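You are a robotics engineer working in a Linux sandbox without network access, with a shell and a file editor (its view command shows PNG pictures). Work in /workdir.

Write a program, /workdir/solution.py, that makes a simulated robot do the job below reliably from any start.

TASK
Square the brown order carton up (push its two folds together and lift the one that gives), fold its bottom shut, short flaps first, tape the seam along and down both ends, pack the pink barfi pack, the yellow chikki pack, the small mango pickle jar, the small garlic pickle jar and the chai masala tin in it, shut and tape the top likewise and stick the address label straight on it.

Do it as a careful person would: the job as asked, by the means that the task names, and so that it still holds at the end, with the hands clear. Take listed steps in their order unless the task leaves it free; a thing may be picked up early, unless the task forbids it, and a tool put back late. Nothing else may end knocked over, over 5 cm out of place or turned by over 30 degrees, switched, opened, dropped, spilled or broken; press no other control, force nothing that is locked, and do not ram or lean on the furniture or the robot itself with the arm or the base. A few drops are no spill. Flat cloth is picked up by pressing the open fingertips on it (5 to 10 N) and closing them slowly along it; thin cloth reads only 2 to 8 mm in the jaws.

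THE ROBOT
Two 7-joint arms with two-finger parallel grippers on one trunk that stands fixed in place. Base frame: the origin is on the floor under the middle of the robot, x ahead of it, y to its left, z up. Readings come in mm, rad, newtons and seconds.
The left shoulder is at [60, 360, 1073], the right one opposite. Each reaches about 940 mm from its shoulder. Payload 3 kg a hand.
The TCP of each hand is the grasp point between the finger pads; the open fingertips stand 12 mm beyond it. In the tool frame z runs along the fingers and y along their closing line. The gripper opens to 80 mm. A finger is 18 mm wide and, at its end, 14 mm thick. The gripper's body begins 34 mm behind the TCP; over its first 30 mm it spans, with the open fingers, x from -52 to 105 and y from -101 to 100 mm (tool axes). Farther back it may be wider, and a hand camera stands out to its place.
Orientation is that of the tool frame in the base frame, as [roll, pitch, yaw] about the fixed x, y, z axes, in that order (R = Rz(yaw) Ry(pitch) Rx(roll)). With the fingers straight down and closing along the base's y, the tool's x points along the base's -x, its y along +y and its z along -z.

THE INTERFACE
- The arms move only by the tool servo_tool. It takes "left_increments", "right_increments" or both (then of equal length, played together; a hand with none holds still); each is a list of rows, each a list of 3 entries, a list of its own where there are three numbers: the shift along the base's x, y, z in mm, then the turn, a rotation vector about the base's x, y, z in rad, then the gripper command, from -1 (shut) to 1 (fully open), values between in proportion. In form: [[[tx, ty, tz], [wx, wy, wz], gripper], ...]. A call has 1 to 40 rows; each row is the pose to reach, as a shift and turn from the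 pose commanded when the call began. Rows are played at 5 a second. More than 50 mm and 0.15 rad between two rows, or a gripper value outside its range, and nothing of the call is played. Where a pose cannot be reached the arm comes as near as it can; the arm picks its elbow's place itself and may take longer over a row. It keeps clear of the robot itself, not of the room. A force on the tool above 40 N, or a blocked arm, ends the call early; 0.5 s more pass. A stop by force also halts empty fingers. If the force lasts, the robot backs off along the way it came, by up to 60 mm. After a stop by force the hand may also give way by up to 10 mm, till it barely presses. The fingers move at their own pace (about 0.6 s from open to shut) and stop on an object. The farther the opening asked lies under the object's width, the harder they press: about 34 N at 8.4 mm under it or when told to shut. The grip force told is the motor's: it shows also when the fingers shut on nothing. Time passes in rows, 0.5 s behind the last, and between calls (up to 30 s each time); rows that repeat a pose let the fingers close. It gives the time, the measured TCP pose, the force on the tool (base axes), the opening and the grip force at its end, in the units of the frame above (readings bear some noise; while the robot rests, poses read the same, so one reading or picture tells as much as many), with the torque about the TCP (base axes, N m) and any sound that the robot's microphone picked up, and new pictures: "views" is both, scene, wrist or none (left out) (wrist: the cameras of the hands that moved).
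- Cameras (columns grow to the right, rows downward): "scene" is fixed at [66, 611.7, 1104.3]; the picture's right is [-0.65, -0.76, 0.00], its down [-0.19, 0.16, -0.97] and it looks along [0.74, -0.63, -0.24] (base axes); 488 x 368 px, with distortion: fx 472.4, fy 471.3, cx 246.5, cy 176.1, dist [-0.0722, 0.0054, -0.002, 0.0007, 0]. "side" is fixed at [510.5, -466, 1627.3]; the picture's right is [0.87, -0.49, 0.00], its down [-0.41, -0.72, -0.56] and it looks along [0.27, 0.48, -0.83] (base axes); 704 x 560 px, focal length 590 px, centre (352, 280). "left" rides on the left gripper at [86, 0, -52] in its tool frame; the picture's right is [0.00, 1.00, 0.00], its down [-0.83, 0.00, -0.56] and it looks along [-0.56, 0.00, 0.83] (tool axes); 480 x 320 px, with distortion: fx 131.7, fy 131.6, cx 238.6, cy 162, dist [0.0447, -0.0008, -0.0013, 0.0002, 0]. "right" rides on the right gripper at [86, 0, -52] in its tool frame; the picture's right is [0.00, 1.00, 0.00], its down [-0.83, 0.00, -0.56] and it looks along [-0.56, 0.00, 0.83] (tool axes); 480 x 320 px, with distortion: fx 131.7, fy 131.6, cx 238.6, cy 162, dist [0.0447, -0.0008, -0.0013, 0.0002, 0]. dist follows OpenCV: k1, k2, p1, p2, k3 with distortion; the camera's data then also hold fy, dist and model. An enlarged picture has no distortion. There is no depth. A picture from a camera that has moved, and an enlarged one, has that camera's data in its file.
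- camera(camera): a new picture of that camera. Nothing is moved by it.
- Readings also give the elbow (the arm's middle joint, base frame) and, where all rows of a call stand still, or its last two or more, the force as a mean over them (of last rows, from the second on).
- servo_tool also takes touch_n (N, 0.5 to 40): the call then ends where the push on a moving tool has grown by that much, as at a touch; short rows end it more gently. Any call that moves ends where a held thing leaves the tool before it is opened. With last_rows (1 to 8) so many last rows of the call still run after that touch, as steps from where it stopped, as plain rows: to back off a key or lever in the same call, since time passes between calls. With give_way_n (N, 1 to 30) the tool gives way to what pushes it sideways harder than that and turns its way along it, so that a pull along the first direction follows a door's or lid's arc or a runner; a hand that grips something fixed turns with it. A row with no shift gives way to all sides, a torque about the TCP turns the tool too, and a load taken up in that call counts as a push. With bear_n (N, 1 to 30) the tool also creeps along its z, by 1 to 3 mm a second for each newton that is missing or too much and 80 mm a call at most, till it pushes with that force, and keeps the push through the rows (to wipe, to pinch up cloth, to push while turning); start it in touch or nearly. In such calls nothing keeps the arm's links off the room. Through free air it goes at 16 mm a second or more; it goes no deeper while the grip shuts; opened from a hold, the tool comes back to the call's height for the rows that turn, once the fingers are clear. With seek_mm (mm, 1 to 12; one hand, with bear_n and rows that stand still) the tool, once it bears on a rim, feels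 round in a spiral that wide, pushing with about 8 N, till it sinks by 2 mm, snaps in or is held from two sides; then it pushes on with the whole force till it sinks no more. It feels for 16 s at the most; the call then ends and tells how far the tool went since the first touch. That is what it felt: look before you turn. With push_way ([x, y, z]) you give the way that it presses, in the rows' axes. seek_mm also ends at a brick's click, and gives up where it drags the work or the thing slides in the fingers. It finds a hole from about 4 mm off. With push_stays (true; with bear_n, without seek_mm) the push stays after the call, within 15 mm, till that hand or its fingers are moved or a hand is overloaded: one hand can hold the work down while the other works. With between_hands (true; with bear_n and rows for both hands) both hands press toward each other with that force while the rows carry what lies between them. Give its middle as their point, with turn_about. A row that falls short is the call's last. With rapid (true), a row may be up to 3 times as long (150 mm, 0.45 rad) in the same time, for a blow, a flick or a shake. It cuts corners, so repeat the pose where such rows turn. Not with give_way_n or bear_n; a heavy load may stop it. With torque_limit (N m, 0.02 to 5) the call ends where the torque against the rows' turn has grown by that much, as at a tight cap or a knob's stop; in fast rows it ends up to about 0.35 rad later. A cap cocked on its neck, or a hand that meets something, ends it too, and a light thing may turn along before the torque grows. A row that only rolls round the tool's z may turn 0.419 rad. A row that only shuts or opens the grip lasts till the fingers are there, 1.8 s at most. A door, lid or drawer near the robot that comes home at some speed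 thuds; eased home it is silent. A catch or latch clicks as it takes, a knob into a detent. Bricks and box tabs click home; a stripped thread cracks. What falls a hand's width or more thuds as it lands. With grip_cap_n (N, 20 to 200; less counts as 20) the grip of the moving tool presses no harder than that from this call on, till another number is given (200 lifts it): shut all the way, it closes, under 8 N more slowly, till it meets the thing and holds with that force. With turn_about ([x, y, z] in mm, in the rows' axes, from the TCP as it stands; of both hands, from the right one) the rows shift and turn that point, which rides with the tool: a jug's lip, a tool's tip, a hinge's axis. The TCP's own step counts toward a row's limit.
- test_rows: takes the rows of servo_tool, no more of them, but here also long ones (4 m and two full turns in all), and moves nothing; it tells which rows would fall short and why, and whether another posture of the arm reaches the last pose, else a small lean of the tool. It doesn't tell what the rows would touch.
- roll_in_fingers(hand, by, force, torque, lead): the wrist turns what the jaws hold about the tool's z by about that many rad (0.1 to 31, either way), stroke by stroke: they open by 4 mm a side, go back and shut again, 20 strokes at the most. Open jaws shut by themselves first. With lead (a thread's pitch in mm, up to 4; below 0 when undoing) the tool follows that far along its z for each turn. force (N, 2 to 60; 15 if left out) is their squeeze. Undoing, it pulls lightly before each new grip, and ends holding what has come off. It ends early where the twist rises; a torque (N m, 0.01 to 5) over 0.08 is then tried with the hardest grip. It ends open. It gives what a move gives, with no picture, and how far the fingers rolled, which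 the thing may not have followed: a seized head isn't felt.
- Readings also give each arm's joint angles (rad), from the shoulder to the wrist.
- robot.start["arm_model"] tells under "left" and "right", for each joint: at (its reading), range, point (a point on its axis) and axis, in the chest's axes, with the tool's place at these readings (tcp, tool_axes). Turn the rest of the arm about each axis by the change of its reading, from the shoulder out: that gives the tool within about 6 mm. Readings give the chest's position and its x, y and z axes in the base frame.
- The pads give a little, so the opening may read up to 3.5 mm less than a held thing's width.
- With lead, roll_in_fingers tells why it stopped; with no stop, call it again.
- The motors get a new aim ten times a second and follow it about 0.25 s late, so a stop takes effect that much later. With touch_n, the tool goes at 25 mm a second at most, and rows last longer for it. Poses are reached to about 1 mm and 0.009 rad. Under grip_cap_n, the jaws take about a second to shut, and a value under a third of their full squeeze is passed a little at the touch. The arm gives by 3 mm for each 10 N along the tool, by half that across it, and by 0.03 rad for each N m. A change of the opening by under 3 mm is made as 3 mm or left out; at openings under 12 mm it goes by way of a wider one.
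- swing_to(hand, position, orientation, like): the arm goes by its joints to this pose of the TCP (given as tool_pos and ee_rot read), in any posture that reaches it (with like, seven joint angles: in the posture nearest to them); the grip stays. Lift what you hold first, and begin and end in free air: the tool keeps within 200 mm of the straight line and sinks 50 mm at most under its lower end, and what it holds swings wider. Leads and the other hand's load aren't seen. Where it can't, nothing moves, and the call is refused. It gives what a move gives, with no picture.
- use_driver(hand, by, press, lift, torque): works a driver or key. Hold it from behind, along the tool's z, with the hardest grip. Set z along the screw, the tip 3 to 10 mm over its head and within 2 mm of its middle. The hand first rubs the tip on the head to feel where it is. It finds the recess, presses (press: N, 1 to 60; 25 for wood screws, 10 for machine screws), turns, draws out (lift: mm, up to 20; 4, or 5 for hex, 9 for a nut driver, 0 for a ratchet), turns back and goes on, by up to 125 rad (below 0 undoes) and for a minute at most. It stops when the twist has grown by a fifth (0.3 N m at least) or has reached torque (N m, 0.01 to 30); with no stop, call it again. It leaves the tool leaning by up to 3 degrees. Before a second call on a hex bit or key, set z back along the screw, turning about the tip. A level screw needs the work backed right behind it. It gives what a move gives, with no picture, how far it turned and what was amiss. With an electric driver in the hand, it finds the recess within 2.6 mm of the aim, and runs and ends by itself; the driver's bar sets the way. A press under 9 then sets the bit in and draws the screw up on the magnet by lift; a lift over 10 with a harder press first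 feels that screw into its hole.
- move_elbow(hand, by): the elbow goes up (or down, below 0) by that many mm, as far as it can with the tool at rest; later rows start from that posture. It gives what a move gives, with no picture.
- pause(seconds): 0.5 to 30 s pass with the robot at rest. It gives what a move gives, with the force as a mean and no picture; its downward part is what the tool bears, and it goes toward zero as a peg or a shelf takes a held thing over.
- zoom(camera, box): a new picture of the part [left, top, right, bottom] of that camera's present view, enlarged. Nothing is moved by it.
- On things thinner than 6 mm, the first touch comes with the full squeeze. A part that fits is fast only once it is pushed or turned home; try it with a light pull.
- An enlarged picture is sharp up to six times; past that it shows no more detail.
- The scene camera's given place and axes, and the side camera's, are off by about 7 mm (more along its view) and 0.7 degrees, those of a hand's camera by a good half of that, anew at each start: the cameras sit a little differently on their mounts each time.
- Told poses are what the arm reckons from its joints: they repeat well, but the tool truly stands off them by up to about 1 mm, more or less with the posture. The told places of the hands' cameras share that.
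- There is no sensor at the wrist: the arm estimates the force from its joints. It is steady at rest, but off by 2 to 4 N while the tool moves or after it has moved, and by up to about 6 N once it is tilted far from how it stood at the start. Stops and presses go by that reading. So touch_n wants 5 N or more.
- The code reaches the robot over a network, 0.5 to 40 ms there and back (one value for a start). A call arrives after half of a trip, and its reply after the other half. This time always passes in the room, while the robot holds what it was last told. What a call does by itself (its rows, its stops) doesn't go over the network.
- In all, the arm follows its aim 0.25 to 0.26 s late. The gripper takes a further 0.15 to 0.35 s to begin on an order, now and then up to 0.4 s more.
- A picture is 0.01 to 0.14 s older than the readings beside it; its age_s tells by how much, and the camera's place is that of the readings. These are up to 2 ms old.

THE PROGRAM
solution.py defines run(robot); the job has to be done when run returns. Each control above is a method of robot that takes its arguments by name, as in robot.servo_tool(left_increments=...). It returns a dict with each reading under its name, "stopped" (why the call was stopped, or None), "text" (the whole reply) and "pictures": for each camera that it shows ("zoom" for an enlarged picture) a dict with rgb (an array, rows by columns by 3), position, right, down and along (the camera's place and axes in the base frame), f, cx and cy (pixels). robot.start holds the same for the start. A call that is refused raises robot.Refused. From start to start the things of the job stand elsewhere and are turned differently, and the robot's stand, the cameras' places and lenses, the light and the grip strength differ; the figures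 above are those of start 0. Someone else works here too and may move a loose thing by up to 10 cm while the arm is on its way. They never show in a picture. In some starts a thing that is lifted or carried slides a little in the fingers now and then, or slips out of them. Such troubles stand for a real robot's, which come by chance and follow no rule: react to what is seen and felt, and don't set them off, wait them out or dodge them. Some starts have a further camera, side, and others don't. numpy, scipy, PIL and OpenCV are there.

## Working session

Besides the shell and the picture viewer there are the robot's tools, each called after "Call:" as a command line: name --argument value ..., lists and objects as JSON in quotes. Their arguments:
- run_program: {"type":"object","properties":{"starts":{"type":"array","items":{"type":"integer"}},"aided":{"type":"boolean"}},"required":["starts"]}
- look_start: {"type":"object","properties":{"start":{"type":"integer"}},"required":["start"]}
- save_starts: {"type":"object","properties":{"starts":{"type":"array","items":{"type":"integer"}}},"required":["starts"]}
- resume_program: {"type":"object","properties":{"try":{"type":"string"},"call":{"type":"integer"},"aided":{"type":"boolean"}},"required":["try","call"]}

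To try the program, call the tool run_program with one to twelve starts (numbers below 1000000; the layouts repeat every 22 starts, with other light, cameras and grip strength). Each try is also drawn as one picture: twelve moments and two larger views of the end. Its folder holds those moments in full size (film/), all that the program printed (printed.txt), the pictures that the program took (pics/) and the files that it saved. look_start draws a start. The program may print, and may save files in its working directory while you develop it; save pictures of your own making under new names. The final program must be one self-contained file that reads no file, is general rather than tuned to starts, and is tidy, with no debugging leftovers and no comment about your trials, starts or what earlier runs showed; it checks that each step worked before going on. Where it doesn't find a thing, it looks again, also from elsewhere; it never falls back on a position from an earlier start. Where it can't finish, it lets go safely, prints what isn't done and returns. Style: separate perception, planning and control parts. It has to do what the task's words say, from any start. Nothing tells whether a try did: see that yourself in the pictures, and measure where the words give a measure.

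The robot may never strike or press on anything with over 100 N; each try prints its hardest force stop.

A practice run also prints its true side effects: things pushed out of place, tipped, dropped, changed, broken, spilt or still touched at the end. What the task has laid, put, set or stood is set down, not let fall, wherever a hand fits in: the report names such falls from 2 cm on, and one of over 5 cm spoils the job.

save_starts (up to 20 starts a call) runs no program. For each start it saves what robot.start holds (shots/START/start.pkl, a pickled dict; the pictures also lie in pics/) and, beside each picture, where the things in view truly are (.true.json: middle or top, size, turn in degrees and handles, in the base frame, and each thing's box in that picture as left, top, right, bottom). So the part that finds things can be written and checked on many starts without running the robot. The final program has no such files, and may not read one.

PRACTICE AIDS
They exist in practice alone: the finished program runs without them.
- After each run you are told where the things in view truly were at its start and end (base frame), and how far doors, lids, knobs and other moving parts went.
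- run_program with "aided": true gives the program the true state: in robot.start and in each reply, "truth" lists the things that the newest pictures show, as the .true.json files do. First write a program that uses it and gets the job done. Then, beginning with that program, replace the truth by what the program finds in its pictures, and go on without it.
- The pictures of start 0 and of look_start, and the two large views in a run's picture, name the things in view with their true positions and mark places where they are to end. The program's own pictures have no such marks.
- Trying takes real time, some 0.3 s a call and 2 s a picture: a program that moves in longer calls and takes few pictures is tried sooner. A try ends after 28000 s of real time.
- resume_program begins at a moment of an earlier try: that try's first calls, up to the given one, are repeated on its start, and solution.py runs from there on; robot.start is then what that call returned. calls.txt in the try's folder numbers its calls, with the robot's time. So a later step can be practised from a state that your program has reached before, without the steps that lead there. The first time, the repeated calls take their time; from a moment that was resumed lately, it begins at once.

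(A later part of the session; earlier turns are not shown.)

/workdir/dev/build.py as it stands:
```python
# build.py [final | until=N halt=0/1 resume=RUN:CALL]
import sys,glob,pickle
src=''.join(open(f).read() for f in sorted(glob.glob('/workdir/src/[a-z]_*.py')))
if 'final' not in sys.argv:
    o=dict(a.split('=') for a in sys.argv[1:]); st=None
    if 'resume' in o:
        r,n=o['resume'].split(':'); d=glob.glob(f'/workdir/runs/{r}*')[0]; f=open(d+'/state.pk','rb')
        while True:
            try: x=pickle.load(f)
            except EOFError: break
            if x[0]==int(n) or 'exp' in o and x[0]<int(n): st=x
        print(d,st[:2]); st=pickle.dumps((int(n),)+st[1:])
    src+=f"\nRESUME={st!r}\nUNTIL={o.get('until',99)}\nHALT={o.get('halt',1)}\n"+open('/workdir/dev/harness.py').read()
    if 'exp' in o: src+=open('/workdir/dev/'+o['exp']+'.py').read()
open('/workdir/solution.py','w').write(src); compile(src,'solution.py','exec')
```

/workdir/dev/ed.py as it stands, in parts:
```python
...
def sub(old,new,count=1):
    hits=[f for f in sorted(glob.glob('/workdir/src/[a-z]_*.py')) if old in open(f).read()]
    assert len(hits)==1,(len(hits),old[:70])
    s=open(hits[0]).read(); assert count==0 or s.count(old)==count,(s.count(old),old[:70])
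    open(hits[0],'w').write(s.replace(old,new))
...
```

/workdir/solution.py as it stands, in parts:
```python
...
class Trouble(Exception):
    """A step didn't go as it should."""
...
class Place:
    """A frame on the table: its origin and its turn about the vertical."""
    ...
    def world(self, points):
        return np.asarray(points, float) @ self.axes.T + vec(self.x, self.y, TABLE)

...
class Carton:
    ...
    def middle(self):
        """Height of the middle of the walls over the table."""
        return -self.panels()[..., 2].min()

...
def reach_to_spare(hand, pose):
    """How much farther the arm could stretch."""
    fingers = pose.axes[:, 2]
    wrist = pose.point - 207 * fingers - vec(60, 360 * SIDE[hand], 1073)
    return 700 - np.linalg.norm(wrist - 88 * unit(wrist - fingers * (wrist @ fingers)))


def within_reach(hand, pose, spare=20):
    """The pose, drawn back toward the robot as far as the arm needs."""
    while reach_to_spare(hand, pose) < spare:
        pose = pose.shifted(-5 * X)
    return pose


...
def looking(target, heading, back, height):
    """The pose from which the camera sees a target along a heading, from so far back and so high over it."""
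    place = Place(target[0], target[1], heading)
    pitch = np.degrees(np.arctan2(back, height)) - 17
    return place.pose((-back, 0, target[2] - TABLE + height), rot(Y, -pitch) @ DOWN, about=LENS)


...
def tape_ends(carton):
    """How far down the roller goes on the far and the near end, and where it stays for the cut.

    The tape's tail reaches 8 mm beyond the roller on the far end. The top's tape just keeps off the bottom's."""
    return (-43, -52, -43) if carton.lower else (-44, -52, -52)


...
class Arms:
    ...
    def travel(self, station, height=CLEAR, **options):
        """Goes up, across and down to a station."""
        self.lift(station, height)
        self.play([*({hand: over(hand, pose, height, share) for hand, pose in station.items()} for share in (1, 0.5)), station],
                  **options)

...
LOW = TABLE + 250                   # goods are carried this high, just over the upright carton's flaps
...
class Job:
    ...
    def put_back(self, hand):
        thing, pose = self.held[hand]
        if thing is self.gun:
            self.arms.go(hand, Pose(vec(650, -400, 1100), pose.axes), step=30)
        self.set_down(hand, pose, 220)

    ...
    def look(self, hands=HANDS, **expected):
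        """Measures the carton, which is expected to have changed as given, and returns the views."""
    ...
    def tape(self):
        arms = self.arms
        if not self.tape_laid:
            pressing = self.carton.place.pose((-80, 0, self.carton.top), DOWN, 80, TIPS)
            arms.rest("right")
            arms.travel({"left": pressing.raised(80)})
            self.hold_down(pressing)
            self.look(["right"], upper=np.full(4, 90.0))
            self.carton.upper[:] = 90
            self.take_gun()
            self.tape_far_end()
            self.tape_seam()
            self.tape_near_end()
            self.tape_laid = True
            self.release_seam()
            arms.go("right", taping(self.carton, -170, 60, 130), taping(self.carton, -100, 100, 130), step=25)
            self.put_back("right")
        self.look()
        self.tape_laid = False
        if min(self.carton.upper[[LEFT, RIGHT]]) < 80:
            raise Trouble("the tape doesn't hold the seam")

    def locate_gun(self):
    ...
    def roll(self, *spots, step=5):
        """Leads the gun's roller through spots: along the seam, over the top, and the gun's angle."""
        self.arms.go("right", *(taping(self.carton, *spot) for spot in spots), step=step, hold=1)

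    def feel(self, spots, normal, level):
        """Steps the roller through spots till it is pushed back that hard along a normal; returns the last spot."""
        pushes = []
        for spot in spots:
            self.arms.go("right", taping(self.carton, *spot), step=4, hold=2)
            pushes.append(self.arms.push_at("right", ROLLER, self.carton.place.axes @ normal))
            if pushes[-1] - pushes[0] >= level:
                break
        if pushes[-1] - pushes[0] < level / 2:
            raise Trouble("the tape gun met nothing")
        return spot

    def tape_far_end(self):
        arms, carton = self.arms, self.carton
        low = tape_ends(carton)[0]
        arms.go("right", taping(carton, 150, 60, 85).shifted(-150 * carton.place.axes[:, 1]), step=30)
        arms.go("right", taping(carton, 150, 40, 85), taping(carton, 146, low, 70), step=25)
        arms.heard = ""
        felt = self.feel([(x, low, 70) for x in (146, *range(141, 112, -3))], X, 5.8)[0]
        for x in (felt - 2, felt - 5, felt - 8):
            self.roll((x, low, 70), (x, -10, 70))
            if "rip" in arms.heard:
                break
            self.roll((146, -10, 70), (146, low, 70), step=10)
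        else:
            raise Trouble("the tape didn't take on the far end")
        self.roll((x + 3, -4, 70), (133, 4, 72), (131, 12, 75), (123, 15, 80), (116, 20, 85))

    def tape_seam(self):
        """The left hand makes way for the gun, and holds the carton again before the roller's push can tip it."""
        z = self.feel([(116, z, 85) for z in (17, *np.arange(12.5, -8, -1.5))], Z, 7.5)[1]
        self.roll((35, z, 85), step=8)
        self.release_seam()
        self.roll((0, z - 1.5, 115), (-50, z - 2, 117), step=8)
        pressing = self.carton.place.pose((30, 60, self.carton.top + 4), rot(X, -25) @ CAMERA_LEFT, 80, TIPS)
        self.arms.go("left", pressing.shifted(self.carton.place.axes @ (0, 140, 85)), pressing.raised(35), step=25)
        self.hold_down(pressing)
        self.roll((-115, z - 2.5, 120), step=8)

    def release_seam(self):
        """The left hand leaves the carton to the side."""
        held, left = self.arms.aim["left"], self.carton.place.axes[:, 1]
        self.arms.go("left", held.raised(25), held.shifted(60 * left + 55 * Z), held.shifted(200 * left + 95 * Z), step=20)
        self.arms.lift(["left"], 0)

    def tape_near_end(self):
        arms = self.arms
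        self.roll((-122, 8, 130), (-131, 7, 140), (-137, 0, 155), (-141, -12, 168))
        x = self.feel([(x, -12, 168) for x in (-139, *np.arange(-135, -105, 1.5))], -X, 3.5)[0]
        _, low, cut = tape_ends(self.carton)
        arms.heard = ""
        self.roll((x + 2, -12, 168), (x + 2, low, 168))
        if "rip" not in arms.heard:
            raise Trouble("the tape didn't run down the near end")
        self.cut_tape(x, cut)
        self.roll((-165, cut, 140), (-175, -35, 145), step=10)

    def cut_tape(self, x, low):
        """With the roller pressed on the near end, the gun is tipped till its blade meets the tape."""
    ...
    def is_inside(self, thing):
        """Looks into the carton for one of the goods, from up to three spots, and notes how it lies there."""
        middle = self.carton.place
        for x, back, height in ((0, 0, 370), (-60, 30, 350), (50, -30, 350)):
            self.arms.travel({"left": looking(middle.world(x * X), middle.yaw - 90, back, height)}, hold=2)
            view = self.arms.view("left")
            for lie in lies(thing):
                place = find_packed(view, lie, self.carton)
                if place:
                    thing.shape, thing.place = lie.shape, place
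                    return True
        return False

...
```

```bash
cd /workdir/dev; cat ed.py; python3 - <<'E'
from ed import *
sub('''        for x, back, height in ((0, 0, 370), (-60, 30, 350), (50, -30, 350)):
            self.arms.travel({"left": looking(middle.world(x * X), middle.yaw - 90, back, height)}, hold=2)
''','''        for x, back, height in ((0, 0, 370), (-60, 30, 350), (45, 30, 340)):
            pose = looking(middle.world(x * X), middle.yaw - 90, back, height)
            self.arms.travel({"left": within_reach("left", pose, 5)}, LOW, hold=2)
''')
sub('''    The tape's tail reaches 8 mm beyond the roller on the far end. The top's tape just keeps off the bottom's."""
    return (-43, -52, -43) if carton.lower else (-44, -52, -52)''','''    For the top, the roller keeps to the upper half of the ends; the lower half has the bottom's tape."""
    return (-42, -46, -41) if carton.lower else (-44, -52, -52)''')
sub('''        """Steps the roller through spots till it is pushed back that hard along a normal; returns the last spot."""
        pushes = []
''','''        """Steps the roller through spots till it is pushed back that hard along a normal, or the gun pries
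        the fingers apart. Returns the last spot."""
        pushes, width = [], self.arms.width("right")
''')
sub('''            if pushes[-1] - pushes[0] >= level:
                break
''','''            if pushes[-1] - pushes[0] >= level or self.arms.width("right") > width + 0.5:
                return spot
''')
sub('''    def feel(self, spots, normal, level):''','''    def lay(self, *spots, step=8):
        """Rolls the tape on. Returns whether it was heard to run, and hasn't snapped since it was begun."""
        rips = self.arms.heard.count("rip")
        self.roll(*spots, step=step)
        return self.arms.heard.count("rip") > rips and "snap" not in self.arms.heard

    def feel(self, spots, normal, level):''')
sub('''        self.roll((35, z, 85), step=8)
        self.release_seam()
        self.roll((0, z - 1.5, 115), (-50, z - 2, 117), step=8)
''','''        laid = self.lay((35, z, 85))
        self.release_seam()
        laid &= self.lay((0, z - 1.5, 115), (-50, z - 2, 117))
''')
sub('''        self.roll((-115, z - 2.5, 120), step=8)
''','''        return self.lay((-115, z - 2.5, 120)) and laid
''')
sub('''    def tape_near_end(self):
        arms = self.arms
''','''    def tape_near_end(self):
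''')
sub('''        arms.heard = ""
        self.roll((x + 2, -12, 168), (x + 2, low, 168))
        if "rip" not in arms.heard:
            raise Trouble("the tape didn't run down the near end")
        self.cut_tape(x, cut)
        self.roll((-165, cut, 140), (-175, -35, 145), step=10)
''','''        laid = self.lay((x + 2, -12, 168), (x + 2, low, 168), step=5)
        self.cut_tape(x, cut)
        self.roll((-165, cut, 140), (-175, -35, 145), step=10)
        return laid
''')
sub('''            self.tape_seam()
            self.tape_near_end()
            self.tape_laid = True
''','''            self.tape_laid = self.tape_seam() & self.tape_near_end()
''')
sub('''            self.put_back("right")
        self.look()
        self.tape_laid = False
''','''            self.put_back("right")
            if not self.tape_laid:
                raise Trouble("the tape didn't run on in one piece")
        self.look()
        self.tape_laid = False
''')
E
python3 build.py final; cd ..; python3 - <<'E'
import sys; sys.path.insert(0,'/workdir')
from solution import *
for p in (Place(660,-63,-24.5),Place(680,-60,-14),Place(665,-45,-20),Place(690,-75,-25)):
    for x, back, height in ((0, 0, 370), (-60, 30, 350), (45, 30, 340)):
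        pose=looking(p.world(x*X),p.yaw-90,back,height); print(pose.point.round(),round(reach_to_spare('left',pose)),within_reach('left',pose,5).point.round())
    print()
E
```

```text
import glob
def sub(old,new,count=1):
    hits=[f for f in sorted(glob.glob('/workdir/src/[a-z]_*.py')) if old in open(f).read()]
    assert len(hits)==1,(len(hits),old[:70])
    s=open(hits[0]).read(); assert count==0 or s.count(old)==count,(s.count(old),old[:70])
    open(hits[0],'w').write(s.replace(old,new))
def between(a,b,new):
    """replace from the start of a up to (not including) b"""
    hits=[f for f in sorted(glob.glob('/workdir/src/[a-z]_*.py')) if a in open(f).read()]
    assert len(hits)==1,(len(hits),a[:70])
    s=open(hits[0]).read(); assert s.count(a)==1,a; i=s.index(a); j=s.index(b,i+len(a)) if b else len(s)
    open(hits[0],'w').write(s[:i]+new+s[j:])
[ 632. -124. 1035.] -1 [ 622. -124. 1035.]
[ 587.  -77. 1021.] 70 [ 587.  -77. 1021.]
[ 683. -121. 1011.] -25 [ 638. -121. 1011.]

[ 664. -125. 1035.] -35 [ 604. -125. 1035.]
[ 611.  -87. 1021.] 39 [ 611.  -87. 1021.]
[ 713. -113. 1011.] -50 [ 638. -113. 1011.]

[ 642. -108. 1035.] -2 [ 632. -108. 1035.]
[ 594.  -65. 1021.] 70 [ 594.  -65. 1021.]
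[ 692. -101. 1011.] -23 [ 652. -101. 1011.]

[ 662. -136. 1035.] -29 [ 612. -136. 1035.]
[ 617.  -89. 1021.] 42 [ 617.  -89. 1021.]
[ 712. -133. 1011.] -54 [ 627. -133. 1011.]
```

```bash
cd /workdir; grep -n "def reach_to_spare" -A8 src/d_plan.py; grep -h "is_inside>travel" runs/109*/log.txt | cut -c1-170 | awk '{$1="";$2="";print}' | sort | awk 'NR%5==1' | head -14; grep -h "is_inside>travel" runs/109*/log.txt | grep -c "out of reach"; grep -h "is_inside>travel" runs/109*/log.txt | grep "out of reach" | cut -c60-220 | sort | uniq -c | head -5
```

```text
62:def reach_to_spare(hand, pose):
63-    """How much farther the arm could stretch."""
64-    fingers = pose.axes[:, 2]
65-    wrist = pose.point - 207 * fingers - vec(60, 360 * SIDE[hand], 1073)
66-    return 700 - np.linalg.norm(wrist - 88 * unit(wrist - fingers * (wrist @ fingers)))
67-
68-
69-def within_reach(hand, pose, spare=20):
70-    """The pose, drawn back toward the robot as far as the arm needs."""
  is_inside>travel l[ 555.5 -159.1 1061. ] F[1.9 1.6 1.1] w10.0 left hand out of reach, approached as far as the arm can: row 3 (row 3: the arm would meet the oth
  is_inside>travel l[ 556.7 -159.2 1060.2] F[1.4 1.3 0.4] w10.0 left hand out of reach, approached as far as the arm can: row 3 (row 3: the arm would meet the oth
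  is_inside>travel l[ 587.5 -77.3 1021.2] F[ 0.4 -0.3 0.3] w10.0
  is_inside>travel l[ 631.5 -121.9 1035.4] F[1.7 0.1 2.1] w30.4
  is_inside>travel l[ 631.9 -121.8 1034.7] F[ 3. -1. 1.9] w29.9
  is_inside>travel l[ 632.2 -123.6 1035. ] F[1.1 1. 1.5] w29.8
  is_inside>travel l[ 632.7 -122.6 1035. ] F[-0.2 0. 0.2] w65.5
  is_inside>travel l[ 633. -116.5 1035.1] F[-0.1 1.1 1.8] w66.3
  is_inside>travel l[ 636.7 -122.8 1034.8] F[ 0.5 -0.5 2. ] w29.8
  is_inside>travel l[ 637.7 -123. 1035.3] F[-1.3 -1.6 -1.2] w61.7
  is_inside>travel l[ 640.9 -117.2 1035. ] F[1.8 1.6 1.2] w30.1
  is_inside>travel l[ 647. -119.3 1034.6] F[0.3 0.8 2.7] w30.1
6
      1 1.3 -0.1] w10.0 left hand out of reach, approached as far as the arm can: row 3 (row 3: the arm would meet the other arm; short by 7.0 mm and 0.017 rad)
      1 2 1.2] w10.0 left hand out of reach, approached as far as the arm can: row 3 (row 3: the arm would meet the other arm; short by 8.0 mm and 0.017 rad)
      1 3 0.4] w10.0 left hand out of reach, approached as far as the arm can: row 3 (row 3: the arm would meet the other arm; short by 7.0 mm and 0.017 rad)
      1 5 1.2] w10.0 left hand out of reach, approached as far as the arm can: row 3 (row 3: the arm would meet the other arm; short by 7.0 mm and 0.017 rad)
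      1 6 1.1] w10.0 left hand out of reach, approached as far as the arm can: row 3 (row 3: the arm would meet the other arm; short by 7.0 mm and 0.017 rad)
```

```bash
cd /workdir/dev; python3 - <<'E'
from ed import *
sub('within_reach("left", pose, 5)}, LOW','within_reach("left", pose, -10)}, LOW')
sub('(45, 30, 340)','(45, 30, 330)')
E
python3 build.py halt=0
```

```text
(no output)
```

Call:
run_program --starts '[47,46,40,34,52,53,54,55]'

```text
start 47: the program ran to its end; ended at 1513 s after 699 calls; force stops 0; side effects: none; picture: runs/111_start47/film.png
truly, at the start (base frame, mm): brown order carton middle [736.0, 10.0, 742.0], turned -104.0 degrees; pink barfi pack middle [796.0, 378.0, 758.0], turned 12.0 degrees; brown order carton inside top [693.0, 21.0, 828.0], turned -104.0 degrees; yellow chikki pack middle [874.0, 189.0, 755.0], turned -6.0 degrees; small mango pickle jar middle [633.0, 222.0, 761.0], turned -82.0 degrees; small garlic pickle jar middle [653.0, 340.0, 761.0], turned -106.0 degrees; chai masala tin middle [745.0, 268.0, 761.0], turned -88.0 degrees; address label middle [888.0, -275.0, 815.0], turned -95.0 degrees; brown order carton back bottom flap middle [604.0, -132.0, 752.0], turned to 0.0 degrees (shut 90.0, open 0.0); brown order carton right bottom flap middle [599.0, -167.0, 745.0], turned to -0.0 degrees (shut 90.0, open 0.0); brown order carton back wall middle [695.0, -155.0, 752.0], turned to 178.0 degrees (shut 90.0, open 0.0); brown order carton back top flap middle [786.0, -178.0, 752.0], turned to 0.0 degrees (shut 90.0, open 0.0); brown order carton front bottom flap middle [645.0, 32.0, 742.0], turned to 0.0 degrees (shut 90.0, open 0.0); brown order carton left bottom flap middle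 [657.0, 66.0, 749.0], turned to 0.0 degrees (shut 90.0, open 0.0); brown order carton left wall middle [745.0, 44.0, 749.0], turned to 2.0 degrees (shut 90.0, open 0.0); label feeder middle [914.0, -277.0, 777.0], turned -95.0 degrees
truly, at the end (base frame, mm): brown order carton middle [622.0, -136.0, 792.0], turned 154.0 degrees; pink barfi pack middle [753.0, -73.0, 765.0], turned -116.0 degrees; yellow chikki pack middle [672.0, -32.0, 758.0], turned -115.0 degrees; small mango pickle jar middle [638.0, -102.0, 765.0], turned 163.0 degrees; small garlic pickle jar middle [589.0, 5.0, 769.0], turned 145.0 degrees; chai masala tin middle [564.0, -46.0, 768.0], turned -20.0 degrees; address label middle [641.0, -97.0, 845.0], turned -116.0 degrees; brown order carton front top flap middle [640.0, -97.0, 843.0], turned to 90.1 degrees (shut 90.0, open 0.0); brown order carton right top flap middle [588.0, -24.0, 839.0], turned to 89.9 degrees (shut 90.0, open 0.0); brown order carton right wall middle [549.0, -5.0, 792.0], turned to 89.8 degrees (shut 90.0, open 0.0); brown order carton back top flap middle [678.0, -18.0, 843.0], turned to 90.1 degrees (shut 90.0, open 0.0); brown order carton left top flap middle [730.0, -92.0, 839.0], turned to 89.9 degrees (shut 90.0, open 0.0); brown order carton back wall middle [697.0, 21.0, 792.0], turned to 90.2 degrees (shut 90.0, open 0.0)
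truly, parts that move: brown order carton back bottom flap turns from 90 (shut) to 0 (open) degrees: 0 at the start, -0.1 to 90.3 on the way, 90 at the end; brown order carton right bottom flap turns from 90 (shut) to 0 (open) degrees: -0 at the start, -0 to 115.9 on the way, 89.7 at the end; brown order carton back wall turns from 90 (shut) to 0 (open) degrees: 178 at the start, 47.4 to 178 on the way, 90.2 at the end; brown order carton back top flap turns from 90 (shut) to 0 (open) degrees: 0 at the start, -0.2 to 90.3 on the way, 90.1 at the end; brown order carton front bottom flap turns from 90 (shut) to 0 (open) degrees: 0 at the start, -0.2 to 90.3 on the way, 90 at the end; brown order carton left bottom flap turns from 90 (shut) to 0 (open) degrees: 0 at the start, 0 to 115.8 on the way, 89.7 at the end; brown order carton left wall turns from 90 (shut) to 0 (open) degrees: 2 at the start, 2 to 132.6 on the way, 89.8 at the end; brown order carton front top flap turns from 90 (shut) to 0 (open) degrees: 0 at the start, 0 to 90.3 on the way, 90.1 at the end
Trouble in trying to tape the bottom: stopped in row 13 (right hand): the held thing left the tool; the commanded pose is now the measured one
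Trouble in trying to tape the top: stopped in row 5 (right hand): the held thing left the tool; the commanded pose is now the measured one

start 46: the program ran to its end; ended at 1301 s after 582 calls; force stops 0; side effects: none; picture: runs/111_start46/film.png
truly, at the start (base frame, mm): brown order carton middle [708.0, 62.0, 742.0], turned -93.0 degrees; pink barfi pack middle [826.0, 364.0, 758.0], turned 16.0 degrees; brown order carton inside top [663.0, 65.0, 828.0], turned -93.0 degrees; yellow chikki pack middle [858.0, 217.0, 755.0], turned -12.0 degrees; small mango pickle jar middle [622.0, 236.0, 761.0], turned -106.0 degrees; small garlic pickle jar middle [623.0, 368.0, 761.0], turned -58.0 degrees; chai masala tin middle [757.0, 238.0, 761.0], turned -115.0 degrees; address label middle [748.0, -311.0, 815.0], turned -86.0 degrees; brown order carton back wall middle [699.0, -107.0, 752.0], turned to 178.0 degrees (shut 90.0, open 0.0); brown order carton right wall middle [697.0, -143.0, 745.0], turned to 2.0 degrees (shut 90.0, open 0.0); brown order carton right bottom flap middle [607.0, -138.0, 745.0], turned to -0.0 degrees (shut 90.0, open 0.0); brown order carton back bottom flap middle [605.0, -103.0, 752.0], turned to 0.0 degrees (shut 90.0, open 0.0); label feeder middle [774.0, -309.0, 777.0], turned -86.0 degrees; brown order carton back top flap middle [793.0, -112.0, 752.0], turned to 0.0 degrees (shut 90.0, open 0.0); brown order carton left bottom flap middle [620.0, 102.0, 749.0], turned to 0.0 degrees (shut 90.0, open 0.0); brown order carton front bottom flap middle [614.0, 67.0, 742.0], turned to 0.0 degrees (shut 90.0, open 0.0)
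truly, at the end (base frame, mm): brown order carton middle [620.0, -134.0, 792.0], turned 156.0 degrees; pink barfi pack middle [750.0, -64.0, 765.0], turned -114.0 degrees; brown order carton inside top [656.0, -55.0, 748.0], turned 156.0 degrees; yellow chikki pack middle [668.0, -26.0, 758.0], turned -114.0 degrees; small mango pickle jar middle [636.0, -96.0, 765.0], turned 140.0 degrees; small garlic pickle jar middle [583.0, 11.0, 769.0], turned -177.0 degrees; chai masala tin middle [561.0, -43.0, 768.0], turned -51.0 degrees; address label middle [640.0, -95.0, 845.0], turned -114.0 degrees; brown order carton front top flap middle [638.0, -94.0, 843.0], turned to 90.1 degrees (shut 90.0, open 0.0); label feeder middle [774.0, -309.0, 777.0], turned -86.0 degrees; brown order carton right top flap middle [584.0, -22.0, 839.0], turned to 89.9 degrees (shut 90.0, open 0.0); brown order carton right wall middle [544.0, -5.0, 792.0], turned to 89.8 degrees (shut 90.0, open 0.0); brown order carton back top flap middle [673.0, -14.0, 843.0], turned to 90.0 degrees (shut 90.0, open 0.0); red tape gun middle [774.0, -464.0, 769.0], turned -3.0 degrees; brown order carton left top flap middle [727.0, -86.0, 839.0], turned to 89.9 degrees (shut 90.0, open 0.0); brown order carton back wall middle [691.0, 25.0, 792.0], turned to 90.2 degrees (shut 90.0, open 0.0)
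truly, parts that move: brown order carton back wall turns from 90 (shut) to 0 (open) degrees: 178 at the start, 47.6 to 178 on the way, 90.2 at the end; brown order carton right wall turns from 90 (shut) to 0 (open) degrees: 2 at the start, 2 to 132.4 on the way, 89.8 at the end; brown order carton right bottom flap turns from 90 (shut) to 0 (open) degrees: -0 at the start, -0 to 115.3 on the way, 89.7 at the end; brown order carton back bottom flap turns from 90 (shut) to 0 (open) degrees: 0 at the start, -0.1 to 90.3 on the way, 90 at the end; brown order carton back top flap turns from 90 (shut) to 0 (open) degrees: 0 at the start, 0 to 90.3 on the way, 90 at the end; brown order carton left bottom flap turns from 90 (shut) to 0 (open) degrees: 0 at the start, 0 to 115.9 on the way, 89.7 at the end; brown order carton front bottom flap turns from 90 (shut) to 0 (open) degrees: 0 at the start, -0.1 to 90.3 on the way, 90 at the end; brown order carton left wall turns from 90 (shut) to 0 (open) degrees: 2 at the start, 2 to 132.4 on the way, 89.8 at the end

start 40: the program ran to its end; ended at 1304 s after 587 calls; force stops 0; side effects: none; picture: runs/111_start40/film.png
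truly, at the start (base frame, mm): brown order carton middle [721.0, 49.0, 742.0], turned -96.0 degrees; pink barfi pack middle [762.0, 328.0, 758.0], turned -18.0 degrees; brown order carton inside top [676.0, 54.0, 828.0], turned -96.0 degrees; yellow chikki pack middle [885.0, 264.0, 755.0], turned 29.0 degrees; small mango pickle jar middle [636.0, 245.0, 761.0], turned -109.0 degrees; small garlic pickle jar middle [616.0, 360.0, 761.0], turned -112.0 degrees; chai masala tin middle [735.0, 230.0, 761.0], turned -99.0 degrees; address label middle [895.0, -228.0, 815.0], turned -109.0 degrees; brown order carton back bottom flap middle [611.0, -110.0, 752.0], turned to 0.0 degrees (shut 90.0, open 0.0); brown order carton right bottom flap middle [611.0, -146.0, 745.0], turned to -0.0 degrees (shut 90.0, open 0.0); brown order carton back wall middle [704.0, -120.0, 752.0], turned to 178.0 degrees (shut 90.0, open 0.0); brown order carton right wall middle [701.0, -155.0, 745.0], turned to 2.0 degrees (shut 90.0, open 0.0); brown order carton front bottom flap middle [627.0, 59.0, 742.0], turned to 0.0 degrees (shut 90.0, open 0.0); brown order carton left bottom flap middle [635.0, 93.0, 749.0], turned to 0.0 degrees (shut 90.0, open 0.0); brown order carton back top flap middle [797.0, -129.0, 752.0], turned to 0.0 degrees (shut 90.0, open 0.0); brown order carton right top flap middle [790.0, -163.0, 745.0], turned to -0.0 degrees (shut 90.0, open 0.0)
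truly, at the end (base frame, mm): brown order carton middle [644.0, -109.0, 792.0], turned 163.0 degrees; pink barfi pack middle [765.0, -23.0, 765.0], turned -106.0 degrees; brown order carton inside top [669.0, -26.0, 748.0], turned 163.0 degrees; yellow chikki pack middle [677.0, 2.0, 758.0], turned -107.0 degrees; small mango pickle jar middle [590.0, 30.0, 769.0], turned 148.0 degrees; small garlic pickle jar middle [655.0, -71.0, 765.0], turned 141.0 degrees; chai masala tin middle [573.0, -26.0, 768.0], turned -25.0 degrees; address label middle [657.0, -67.0, 845.0], turned -107.0 degrees; brown order carton right top flap middle [594.0, -3.0, 839.0], turned to 89.9 degrees (shut 90.0, open 0.0); brown order carton back top flap middle [681.0, 16.0, 843.0], turned to 90.1 degrees (shut 90.0, open 0.0); brown order carton right wall middle [552.0, 10.0, 792.0], turned to 89.7 degrees (shut 90.0, open 0.0); brown order carton back wall middle [694.0, 58.0, 792.0], turned to 90.3 degrees (shut 90.0, open 0.0); brown order carton front top flap middle [657.0, -67.0, 843.0], turned to 90.2 degrees (shut 90.0, open 0.0)
truly, parts that move: brown order carton back bottom flap turns from 90 (shut) to 0 (open) degrees: 0 at the start, -0.1 to 90.3 on the way, 90 at the end; brown order carton right bottom flap turns from 90 (shut) to 0 (open) degrees: -0 at the start, -0 to 115.7 on the way, 89.7 at the end; brown order carton back wall turns from 90 (shut) to 0 (open) degrees: 178 at the start, 47.5 to 178 on the way, 90.3 at the end; brown order carton right wall turns from 90 (shut) to 0 (open) degrees: 2 at the start, 2 to 132.5 on the way, 89.7 at the end; brown order carton front bottom flap turns from 90 (shut) to 0 (open) degrees: 0 at the start, 0 to 90.3 on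 the way, 90 at the end; brown order carton left bottom flap turns from 90 (shut) to 0 (open) degrees: 0 at the start, 0 to 115.8 on the way, 89.7 at the end; brown order carton back top flap turns from 90 (shut) to 0 (open) degrees: 0 at the start, -1.1 to 90.3 on the way, 90.1 at the end; brown order carton right top flap turns from 90 (shut) to 0 (open) degrees: -0 at the start, -1.2 to 114.5 on the way, 89.9 at the end

start 34: the program ran to its end; ended at 1338 s after 609 calls; force stops 0; side effects: none; picture: runs/111_start34/film.png
truly, at the start (base frame, mm): brown order carton middle [695.0, 50.0, 742.0], turned -94.0 degrees; pink barfi pack middle [850.0, 358.0, 758.0], turned 2.0 degrees; brown order carton inside top [651.0, 53.0, 828.0], turned -94.0 degrees; yellow chikki pack middle [847.0, 236.0, 755.0], turned 12.0 degrees; small mango pickle jar middle [649.0, 247.0, 761.0], turned -85.0 degrees; small garlic pickle jar middle [734.0, 386.0, 761.0], turned -63.0 degrees; chai masala tin middle [735.0, 271.0, 761.0], turned -87.0 degrees; address label middle [854.0, -319.0, 815.0], turned -87.0 degrees; brown order carton back bottom flap middle [590.0, -113.0, 752.0], turned to 0.0 degrees (shut 90.0, open 0.0); brown order carton right bottom flap middle [591.0, -148.0, 745.0], turned to -0.0 degrees (shut 90.0, open 0.0); brown order carton back wall middle [683.0, -120.0, 752.0], turned to 178.0 degrees (shut 90.0, open 0.0); brown order carton right wall middle [681.0, -155.0, 745.0], turned to 2.0 degrees (shut 90.0, open 0.0); brown order carton front bottom flap middle [602.0, 57.0, 742.0], turned to 0.0 degrees (shut 90.0, open 0.0); brown order carton left bottom flap middle [608.0, 91.0, 749.0], turned to 0.0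 degrees (shut 90.0, open 0.0); brown order carton left wall middle [698.0, 85.0, 749.0], turned to 2.0 degrees (shut 90.0, open 0.0); brown order carton back top flap middle [777.0, -126.0, 752.0], turned to 0.0 degrees (shut 90.0, open 0.0)
truly, at the end (base frame, mm): brown order carton middle [634.0, -129.0, 792.0], turned 159.0 degrees; pink barfi pack middle [759.0, -53.0, 765.0], turned -111.0 degrees; brown order carton inside top [664.0, -48.0, 748.0], turned 159.0 degrees; yellow chikki pack middle [674.0, -18.0, 758.0], turned -111.0 degrees; small mango pickle jar middle [647.0, -92.0, 765.0], turned 166.0 degrees; small garlic pickle jar middle [589.0, 11.0, 769.0], turned -175.0 degrees; chai masala tin middle [569.0, -43.0, 768.0], turned -17.0 degrees; address label middle [648.0, -87.0, 845.0], turned -111.0 degrees; brown order carton front top flap middle [649.0, -89.0, 843.0], turned to 90.1 degrees (shut 90.0, open 0.0); brown order carton right top flap middle [591.0, -20.0, 839.0], turned to 89.9 degrees (shut 90.0, open 0.0); brown order carton back top flap middle [679.0, -7.0, 843.0], turned to 90.1 degrees (shut 90.0, open 0.0); brown order carton right wall middle [550.0, -5.0, 792.0], turned to 89.7 degrees (shut 90.0, open 0.0); red tape gun middle [766.0, -463.0, 769.0], turned -2.0 degrees; brown order carton back wall middle [694.0, 34.0, 792.0], turned to 90.3 degrees (shut 90.0, open 0.0); brown order carton left top flap middle [738.0, -75.0, 839.0], turned to 89.9 degrees (shut 90.0, open 0.0)
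truly, parts that move: brown order carton back bottom flap turns from 90 (shut) to 0 (open) degrees: 0 at the start, -0.1 to 90.3 on the way, 90 at the end; brown order carton right bottom flap turns from 90 (shut) to 0 (open) degrees: -0 at the start, -0 to 116 on the way, 89.7 at the end; brown order carton back wall turns from 90 (shut) to 0 (open) degrees: 178 at the start, 47.7 to 178 on the way, 90.3 at the end; brown order carton right wall turns from 90 (shut) to 0 (open) degrees: 2 at the start, 2 to 132.3 on the way, 89.7 at the end; brown order carton front bottom flap turns from 90 (shut) to 0 (open) degrees: 0 at the start, -0.2 to 90.3 on the way, 90 at the end; brown order carton left bottom flap turns from 90 (shut) to 0 (open) degrees: 0 at the start, 0 to 115.3 on the way, 89.7 at the end; brown order carton left wall turns from 90 (shut) to 0 (open) degrees: 2 at the start, 2 to 132.3 on the way, 89.7 at the end; brown order carton back top flap turns from 90 (shut) to 0 (open) degrees: 0 at the start, -0.2 to 90.3 on the way, 90.1 at the end
Trouble in trying to pack the goods: stopped in row 4 (left hand): the held thing left the tool; the commanded pose is now the measured one

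start 52: the program ran to its end; ended at 1432 s after 661 calls; force stops 0; side effects: none; picture: runs/111_start52/film.png
truly, at the start (base frame, mm): brown order carton middle [700.0, 55.0, 742.0], turned -96.0 degrees; pink barfi pack middle [758.0, 374.0, 758.0], turned -16.0 degrees; brown order carton inside top [655.0, 60.0, 828.0], turned -96.0 degrees; yellow chikki pack middle [842.0, 267.0, 755.0], turned -26.0 degrees; small mango pickle jar middle [642.0, 227.0, 761.0], turned -94.0 degrees; small garlic pickle jar middle [616.0, 330.0, 761.0], turned -114.0 degrees; chai masala tin middle [726.0, 283.0, 761.0], turned -97.0 degrees; address label middle [899.0, -205.0, 815.0], turned -106.0 degrees; brown order carton back bottom flap middle [590.0, -105.0, 752.0], turned to 0.0 degrees (shut 90.0, open 0.0); brown order carton right bottom flap middle [590.0, -140.0, 745.0], turned to -0.0 degrees (shut 90.0, open 0.0); brown order carton back wall middle [683.0, -114.0, 752.0], turned to 178.0 degrees (shut 90.0, open 0.0); brown order carton right wall middle [679.0, -149.0, 745.0], turned to 2.0 degrees (shut 90.0, open 0.0); brown order carton front bottom flap middle [606.0, 65.0, 742.0], turned to 0.0 degrees (shut 90.0, open 0.0); brown order carton left bottom flap middle [614.0, 99.0, 749.0], turned to 0.0 degrees (shut 90.0, open 0.0); brown order carton back top flap middle [776.0, -123.0, 752.0], turned to 0.0 degrees (shut 90.0, open 0.0); brown order carton right top flap middle [769.0, -158.0, 745.0], turned to -0.0 degrees (shut 90.0, open 0.0)
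truly, at the end (base frame, mm): brown order carton middle [649.0, -87.0, 792.0], turned 168.0 degrees; pink barfi pack middle [761.0, 6.0, 765.0], turned -103.0 degrees; brown order carton inside top [667.0, -2.0, 748.0], turned 168.0 degrees; yellow chikki pack middle [672.0, 26.0, 758.0], turned -102.0 degrees; small mango pickle jar middle [582.0, 45.0, 769.0], turned 158.0 degrees; small garlic pickle jar middle [655.0, -49.0, 765.0], turned 143.0 degrees; chai masala tin middle [572.0, -11.0, 768.0], turned -20.0 degrees; address label middle [661.0, -45.0, 845.0], turned -102.0 degrees; brown order carton right top flap middle [590.0, 14.0, 839.0], turned to 89.9 degrees (shut 90.0, open 0.0); brown order carton back top flap middle [676.0, 41.0, 843.0], turned to 90.1 degrees (shut 90.0, open 0.0); brown order carton back wall middle [685.0, 83.0, 792.0], turned to 90.1 degrees (shut 90.0, open 0.0); brown order carton right wall middle [548.0, 23.0, 792.0], turned to 89.9 degrees (shut 90.0, open 0.0); red tape gun middle [755.0, -466.0, 769.0], turned -3.0 degrees; brown order carton front top flap middle [658.0, -45.0, 843.0], turned to 90.2 degrees (shut 90.0, open 0.0)
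truly, parts that move: brown order carton back bottom flap turns from 90 (shut) to 0 (open) degrees: 0 at the start, -0.1 to 90.3 on the way, 90 at the end; brown order carton right bottom flap turns from 90 (shut) to 0 (open) degrees: -0 at the start, -0 to 115.5 on the way, 89.7 at the end; brown order carton back wall turns from 90 (shut) to 0 (open) degrees: 178 at the start, 47.5 to 178 on the way, 90.1 at the end; brown order carton right wall turns from 90 (shut) to 0 (open) degrees: 2 at the start, 2 to 132.5 on the way, 89.9 at the end; brown order carton front bottom flap turns from 90 (shut) to 0 (open) degrees: 0 at the start, -0.3 to 90.3 on the way, 90 at the end; brown order carton left bottom flap turns from 90 (shut) to 0 (open) degrees: 0 at the start, 0 to 116.6 on the way, 89.7 at the end; brown order carton back top flap turns from 90 (shut) to 0 (open) degrees: 0 at the start, -0.2 to 90.3 on the way, 90.1 at the end; brown order carton right top flap turns from 90 (shut) to 0 (open) degrees: -0 at the start, -1.5 to 114.2 on the way, 89.9 at the end
Trouble in trying to tape the bottom: stopped in row 6 (right hand): the held thing left the tool; the commanded pose is now the measured one
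Trouble in trying to pack the goods: stopped in row 3 (left hand): the held thing left the tool; the commanded pose is now the measured one

start 53: the program ran to its end; ended at 1298 s after 576 calls; force stops 0; side effects: none; picture: runs/111_start53/film.png
truly, at the start (base frame, mm): pink barfi pack middle [781.0, 338.0, 758.0], turned 9.0 degrees; brown order carton inside top [684.0, 25.0, 828.0], turned -94.0 degrees; yellow chikki pack middle [899.0, 244.0, 755.0], turned 8.0 degrees; small mango pickle jar middle [649.0, 222.0, 761.0], turned -90.0 degrees; small garlic pickle jar middle [638.0, 329.0, 761.0], turned -87.0 degrees; chai masala tin middle [780.0, 231.0, 761.0], turned -123.0 degrees; address label middle [919.0, -222.0, 815.0], turned -85.0 degrees; brown order carton back bottom flap middle [622.0, -140.0, 752.0], turned to 0.0 degrees (shut 90.0, open 0.0); brown order carton right bottom flap middle [623.0, -176.0, 745.0], turned to -0.0 degrees (shut 90.0, open 0.0); brown order carton front bottom flap middle [635.0, 29.0, 742.0], turned to 0.0 degrees (shut 90.0, open 0.0); brown order carton back wall middle [716.0, -147.0, 752.0], turned to 178.0 degrees (shut 90.0, open 0.0); brown order carton left bottom flap middle [642.0, 64.0, 749.0], turned to 0.0 degrees (shut 90.0, open 0.0); brown order carton right wall middle [713.0, -183.0, 745.0], turned to 2.0 degrees (shut 90.0, open 0.0); brown order carton left wall middle [731.0, 57.0, 749.0], turned to 2.0 degrees (shut 90.0, open 0.0); brown order carton back top flap middle [809.0, -154.0, 752.0], turned to 0.0 degrees (shut 90.0, open 0.0); brown order carton right top flap middle [803.0, -189.0, 745.0], turned to -0.0 degrees (shut 90.0, open 0.0)
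truly, at the end (base frame, mm): brown order carton middle [629.0, -133.0, 792.0], turned 156.0 degrees; pink barfi pack middle [759.0, -65.0, 765.0], turned -114.0 degrees; brown order carton inside top [665.0, -54.0, 748.0], turned 156.0 degrees; yellow chikki pack middle [677.0, -28.0, 758.0], turned -114.0 degrees; small mango pickle jar middle [594.0, 9.0, 769.0], turned 165.0 degrees; small garlic pickle jar middle [645.0, -96.0, 765.0], turned 158.0 degrees; chai masala tin middle [570.0, -44.0, 768.0], turned -56.0 degrees; address label middle [645.0, -92.0, 845.0], turned -115.0 degrees; brown order carton front top flap middle [647.0, -94.0, 843.0], turned to 90.1 degrees (shut 90.0, open 0.0); brown order carton right top flap middle [593.0, -21.0, 839.0], turned to 89.9 degrees (shut 90.0, open 0.0); red tape gun middle [762.0, -377.0, 769.0], turned 6.0 degrees; brown order carton right wall middle [554.0, -3.0, 792.0], turned to 89.7 degrees (shut 90.0, open 0.0); brown order carton back top flap middle [683.0, -14.0, 843.0], turned to 90.1 degrees (shut 90.0, open 0.0); brown order carton left top flap middle [737.0, -86.0, 839.0], turned to 89.9 degrees (shut 90.0, open 0.0); brown order carton back wall middle [701.0, 26.0, 792.0], turned to 90.3 degrees (shut 90.0, open 0.0)
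truly, parts that move: brown order carton back bottom flap turns from 90 (shut) to 0 (open) degrees: 0 at the start, -0.1 to 90.3 on the way, 90 at the end; brown order carton right bottom flap turns from 90 (shut) to 0 (open) degrees: -0 at the start, -0 to 115.6 on the way, 89.7 at the end; brown order carton front bottom flap turns from 90 (shut) to 0 (open) degrees: 0 at the start, -0.2 to 90.3 on the way, 90 at the end; brown order carton back wall turns from 90 (shut) to 0 (open) degrees: 178 at the start, 47.5 to 178 on the way, 90.3 at the end; brown order carton left bottom flap turns from 90 (shut) to 0 (open) degrees: 0 at the start, 0 to 116.2 on the way, 89.7 at the end; brown order carton right wall turns from 90 (shut) to 0 (open) degrees: 2 at the start, 2 to 132.5 on the way, 89.7 at the end; brown order carton left wall turns from 90 (shut) to 0 (open) degrees: 2 at the start, 2 to 132.5 on the way, 89.7 at the end; brown order carton back top flap turns from 90 (shut) to 0 (open) degrees: 0 at the start, -0.3 to 90.3 on the way, 90.1 at the end

start 54: the program ran to its end; ended at 1329 s after 601 calls; force stops 0; side effects: none; picture: runs/111_start54/film.png
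truly, at the start (base frame, mm): brown order carton middle [736.0, 47.0, 742.0], turned -87.0 degrees; pink barfi pack middle [801.0, 327.0, 758.0], turned -5.0 degrees; brown order carton inside top [692.0, 45.0, 828.0], turned -87.0 degrees; yellow chikki pack middle [867.0, 236.0, 755.0], turned 18.0 degrees; small mango pickle jar middle [629.0, 224.0, 761.0], turned -104.0 degrees; small garlic pickle jar middle [620.0, 356.0, 761.0], turned -58.0 degrees; chai masala tin middle [762.0, 224.0, 761.0], turned -88.0 degrees; address label middle [772.0, -304.0, 815.0], turned -88.0 degrees; brown order carton back bottom flap middle [650.0, -127.0, 752.0], turned to 0.0 degrees (shut 90.0, open 0.0); brown order carton right bottom flap middle [656.0, -161.0, 745.0], turned to -0.0 degrees (shut 90.0, open 0.0); brown order carton back wall middle [744.0, -122.0, 752.0], turned to 178.0 degrees (shut 90.0, open 0.0); brown order carton right wall middle [746.0, -158.0, 745.0], turned to 2.0 degrees (shut 90.0, open 0.0); brown order carton left bottom flap middle [645.0, 78.0, 749.0], turned to 0.0 degrees (shut 90.0, open 0.0); brown order carton front bottom flap middle [643.0, 43.0, 742.0], turned to 0.0 degrees (shut 90.0, open 0.0); label feeder middle [798.0, -303.0, 777.0], turned -88.0 degrees; brown order carton left wall middle [735.0, 82.0, 749.0], turned to 2.0 degrees (shut 90.0, open 0.0)
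truly, at the end (base frame, mm): brown order carton middle [627.0, -134.0, 792.0], turned 155.0 degrees; pink barfi pack middle [757.0, -67.0, 765.0], turned -115.0 degrees; brown order carton inside top [663.0, -55.0, 748.0], turned 155.0 degrees; yellow chikki pack middle [674.0, -28.0, 758.0], turned -115.0 degrees; small mango pickle jar middle [592.0, 10.0, 769.0], turned 146.0 degrees; small garlic pickle jar middle [642.0, -99.0, 765.0], turned -176.0 degrees; chai masala tin middle [568.0, -45.0, 768.0], turned -18.0 degrees; address label middle [645.0, -92.0, 845.0], turned -115.0 degrees; brown order carton front top flap middle [645.0, -95.0, 843.0], turned to 90.1 degrees (shut 90.0, open 0.0); red tape gun middle [735.0, -480.0, 769.0], turned 14.0 degrees; brown order carton right top flap middle [591.0, -22.0, 839.0], turned to 89.9 degrees (shut 90.0, open 0.0); brown order carton right wall middle [552.0, -4.0, 792.0], turned to 89.7 degrees (shut 90.0, open 0.0); label feeder middle [798.0, -303.0, 777.0], turned -88.0 degrees; brown order carton back top flap middle [681.0, -15.0, 843.0], turned to 90.1 degrees (shut 90.0, open 0.0); brown order carton left top flap middle [734.0, -88.0, 839.0], turned to 89.9 degrees (shut 90.0, open 0.0); brown order carton back wall middle [699.0, 24.0, 792.0], turned to 90.3 degrees (shut 90.0, open 0.0)
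truly, parts that move: brown order carton back bottom flap turns from 90 (shut) to 0 (open) degrees: 0 at the start, 0 to 90.3 on the way, 90 at the end; brown order carton right bottom flap turns from 90 (shut) to 0 (open) degrees: -0 at the start, -0 to 116.4 on the way, 89.7 at the end; brown order carton back wall turns from 90 (shut) to 0 (open) degrees: 178 at the start, 47.4 to 178 on the way, 90.3 at the end; brown order carton right wall turns from 90 (shut) to 0 (open) degrees: 2 at the start, 2 to 132.6 on the way, 89.7 at the end; brown order carton left bottom flap turns from 90 (shut) to 0 (open) degrees: 0 at the start, 0 to 116 on the way, 89.7 at the end; brown order carton front bottom flap turns from 90 (shut) to 0 (open) degrees: 0 at the start, 0 to 90.3 on the way, 90 at the end; brown order carton left wall turns from 90 (shut) to 0 (open) degrees: 2 at the start, 2 to 132.6 on the way, 89.7 at the end; brown order carton back top flap turns from 90 (shut) to 0 (open) degrees: 0 at the start, -1.2 to 90.3 on the way, 90.1 at the end
Trouble in trying to pack the goods: the garlic pickle jar has been moved

start 55: the program ran to its end; ended at 1325 s after 601 calls; force stops 0; side effects: none; picture: runs/111_start55/film.png
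truly, at the start (base frame, mm): brown order carton middle [696.0, 47.0, 742.0], turned -92.0 degrees; pink barfi pack middle [760.0, 356.0, 758.0], turned 24.0 degrees; brown order carton inside top [651.0, 49.0, 828.0], turned -92.0 degrees; yellow chikki pack middle [857.0, 216.0, 755.0], turned 0.0 degrees; small mango pickle jar middle [651.0, 247.0, 761.0], turned -72.0 degrees; small garlic pickle jar middle [603.0, 350.0, 761.0], turned -116.0 degrees; chai masala tin middle [763.0, 227.0, 761.0], turned -79.0 degrees; address label middle [799.0, -324.0, 815.0], turned -89.0 degrees; brown order carton back bottom flap middle [595.0, -118.0, 752.0], turned to 0.0 degrees (shut 90.0, open 0.0); brown order carton back wall middle [689.0, -122.0, 752.0], turned to 178.0 degrees (shut 90.0, open 0.0); brown order carton front bottom flap middle [602.0, 51.0, 742.0], turned to 0.0 degrees (shut 90.0, open 0.0); brown order carton left bottom flap middle [607.0, 86.0, 749.0], turned to 0.0 degrees (shut 90.0, open 0.0); brown order carton back top flap middle [782.0, -126.0, 752.0], turned to 0.0 degrees (shut 90.0, open 0.0); brown order carton left wall middle [697.0, 82.0, 749.0], turned to 2.0 degrees (shut 90.0, open 0.0)
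truly, at the end (base frame, mm): brown order carton middle [625.0, -132.0, 792.0], turned 155.0 degrees; pink barfi pack middle [756.0, -65.0, 765.0], turned -116.0 degrees; brown order carton inside top [662.0, -53.0, 748.0], turned 155.0 degrees; yellow chikki pack middle [674.0, -26.0, 758.0], turned -115.0 degrees; small mango pickle jar middle [590.0, 11.0, 769.0], turned 175.0 degrees; small garlic pickle jar middle [641.0, -97.0, 765.0], turned 130.0 degrees; chai masala tin middle [567.0, -40.0, 768.0], turned -16.0 degrees; address label middle [645.0, -93.0, 845.0], turned -115.0 degrees; brown order carton front top flap middle [644.0, -93.0, 843.0], turned to 90.1 degrees (shut 90.0, open 0.0); brown order carton right top flap middle [590.0, -20.0, 839.0], turned to 89.9 degrees (shut 90.0, open 0.0); red tape gun middle [751.0, -458.0, 769.0], turned 1.0 degrees; brown order carton right wall middle [551.0, -2.0, 792.0], turned to 89.8 degrees (shut 90.0, open 0.0); brown order carton back top flap middle [680.0, -13.0, 843.0], turned to 90.1 degrees (shut 90.0, open 0.0); brown order carton back wall middle [698.0, 26.0, 792.0], turned to 90.2 degrees (shut 90.0, open 0.0); brown order carton left top flap middle [733.0, -86.0, 839.0], turned to 89.9 degrees (shut 90.0, open 0.0); label feeder middle [825.0, -323.0, 777.0], turned -89.0 degrees
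truly, parts that move: brown order carton back bottom flap turns from 90 (shut) to 0 (open) degrees: 0 at the start, 0 to 90.3 on the way, 90 at the end; brown order carton back wall turns from 90 (shut) to 0 (open) degrees: 178 at the start, 47.6 to 178 on the way, 90.2 at the end; brown order carton front bottom flap turns from 90 (shut) to 0 (open) degrees: 0 at the start, -0.1 to 90.3 on the way, 90 at the end; brown order carton left bottom flap turns from 90 (shut) to 0 (open) degrees: 0 at the start, 0 to 116.7 on the way, 89.7 at the end; brown order carton back top flap turns from 90 (shut) to 0 (open) degrees: 0 at the start, -0.4 to 90.3 on the way, 90.1 at the end; brown order carton left wall turns from 90 (shut) to 0 (open) degrees: 2 at the start, 2 to 132.4 on the way, 89.8 at the end; brown order carton front top flap turns from 90 (shut) to 0 (open) degrees: 0 at the start, 0 to 90.3 on the way, 90.1 at the end; brown order carton left top flap turns from 90 (shut) to 0 (open) degrees: 0 at the start, -0.8 to 115 on the way, 89.9 at the end
Trouble in trying to pack the goods: the garlic pickle jar has been moved
```

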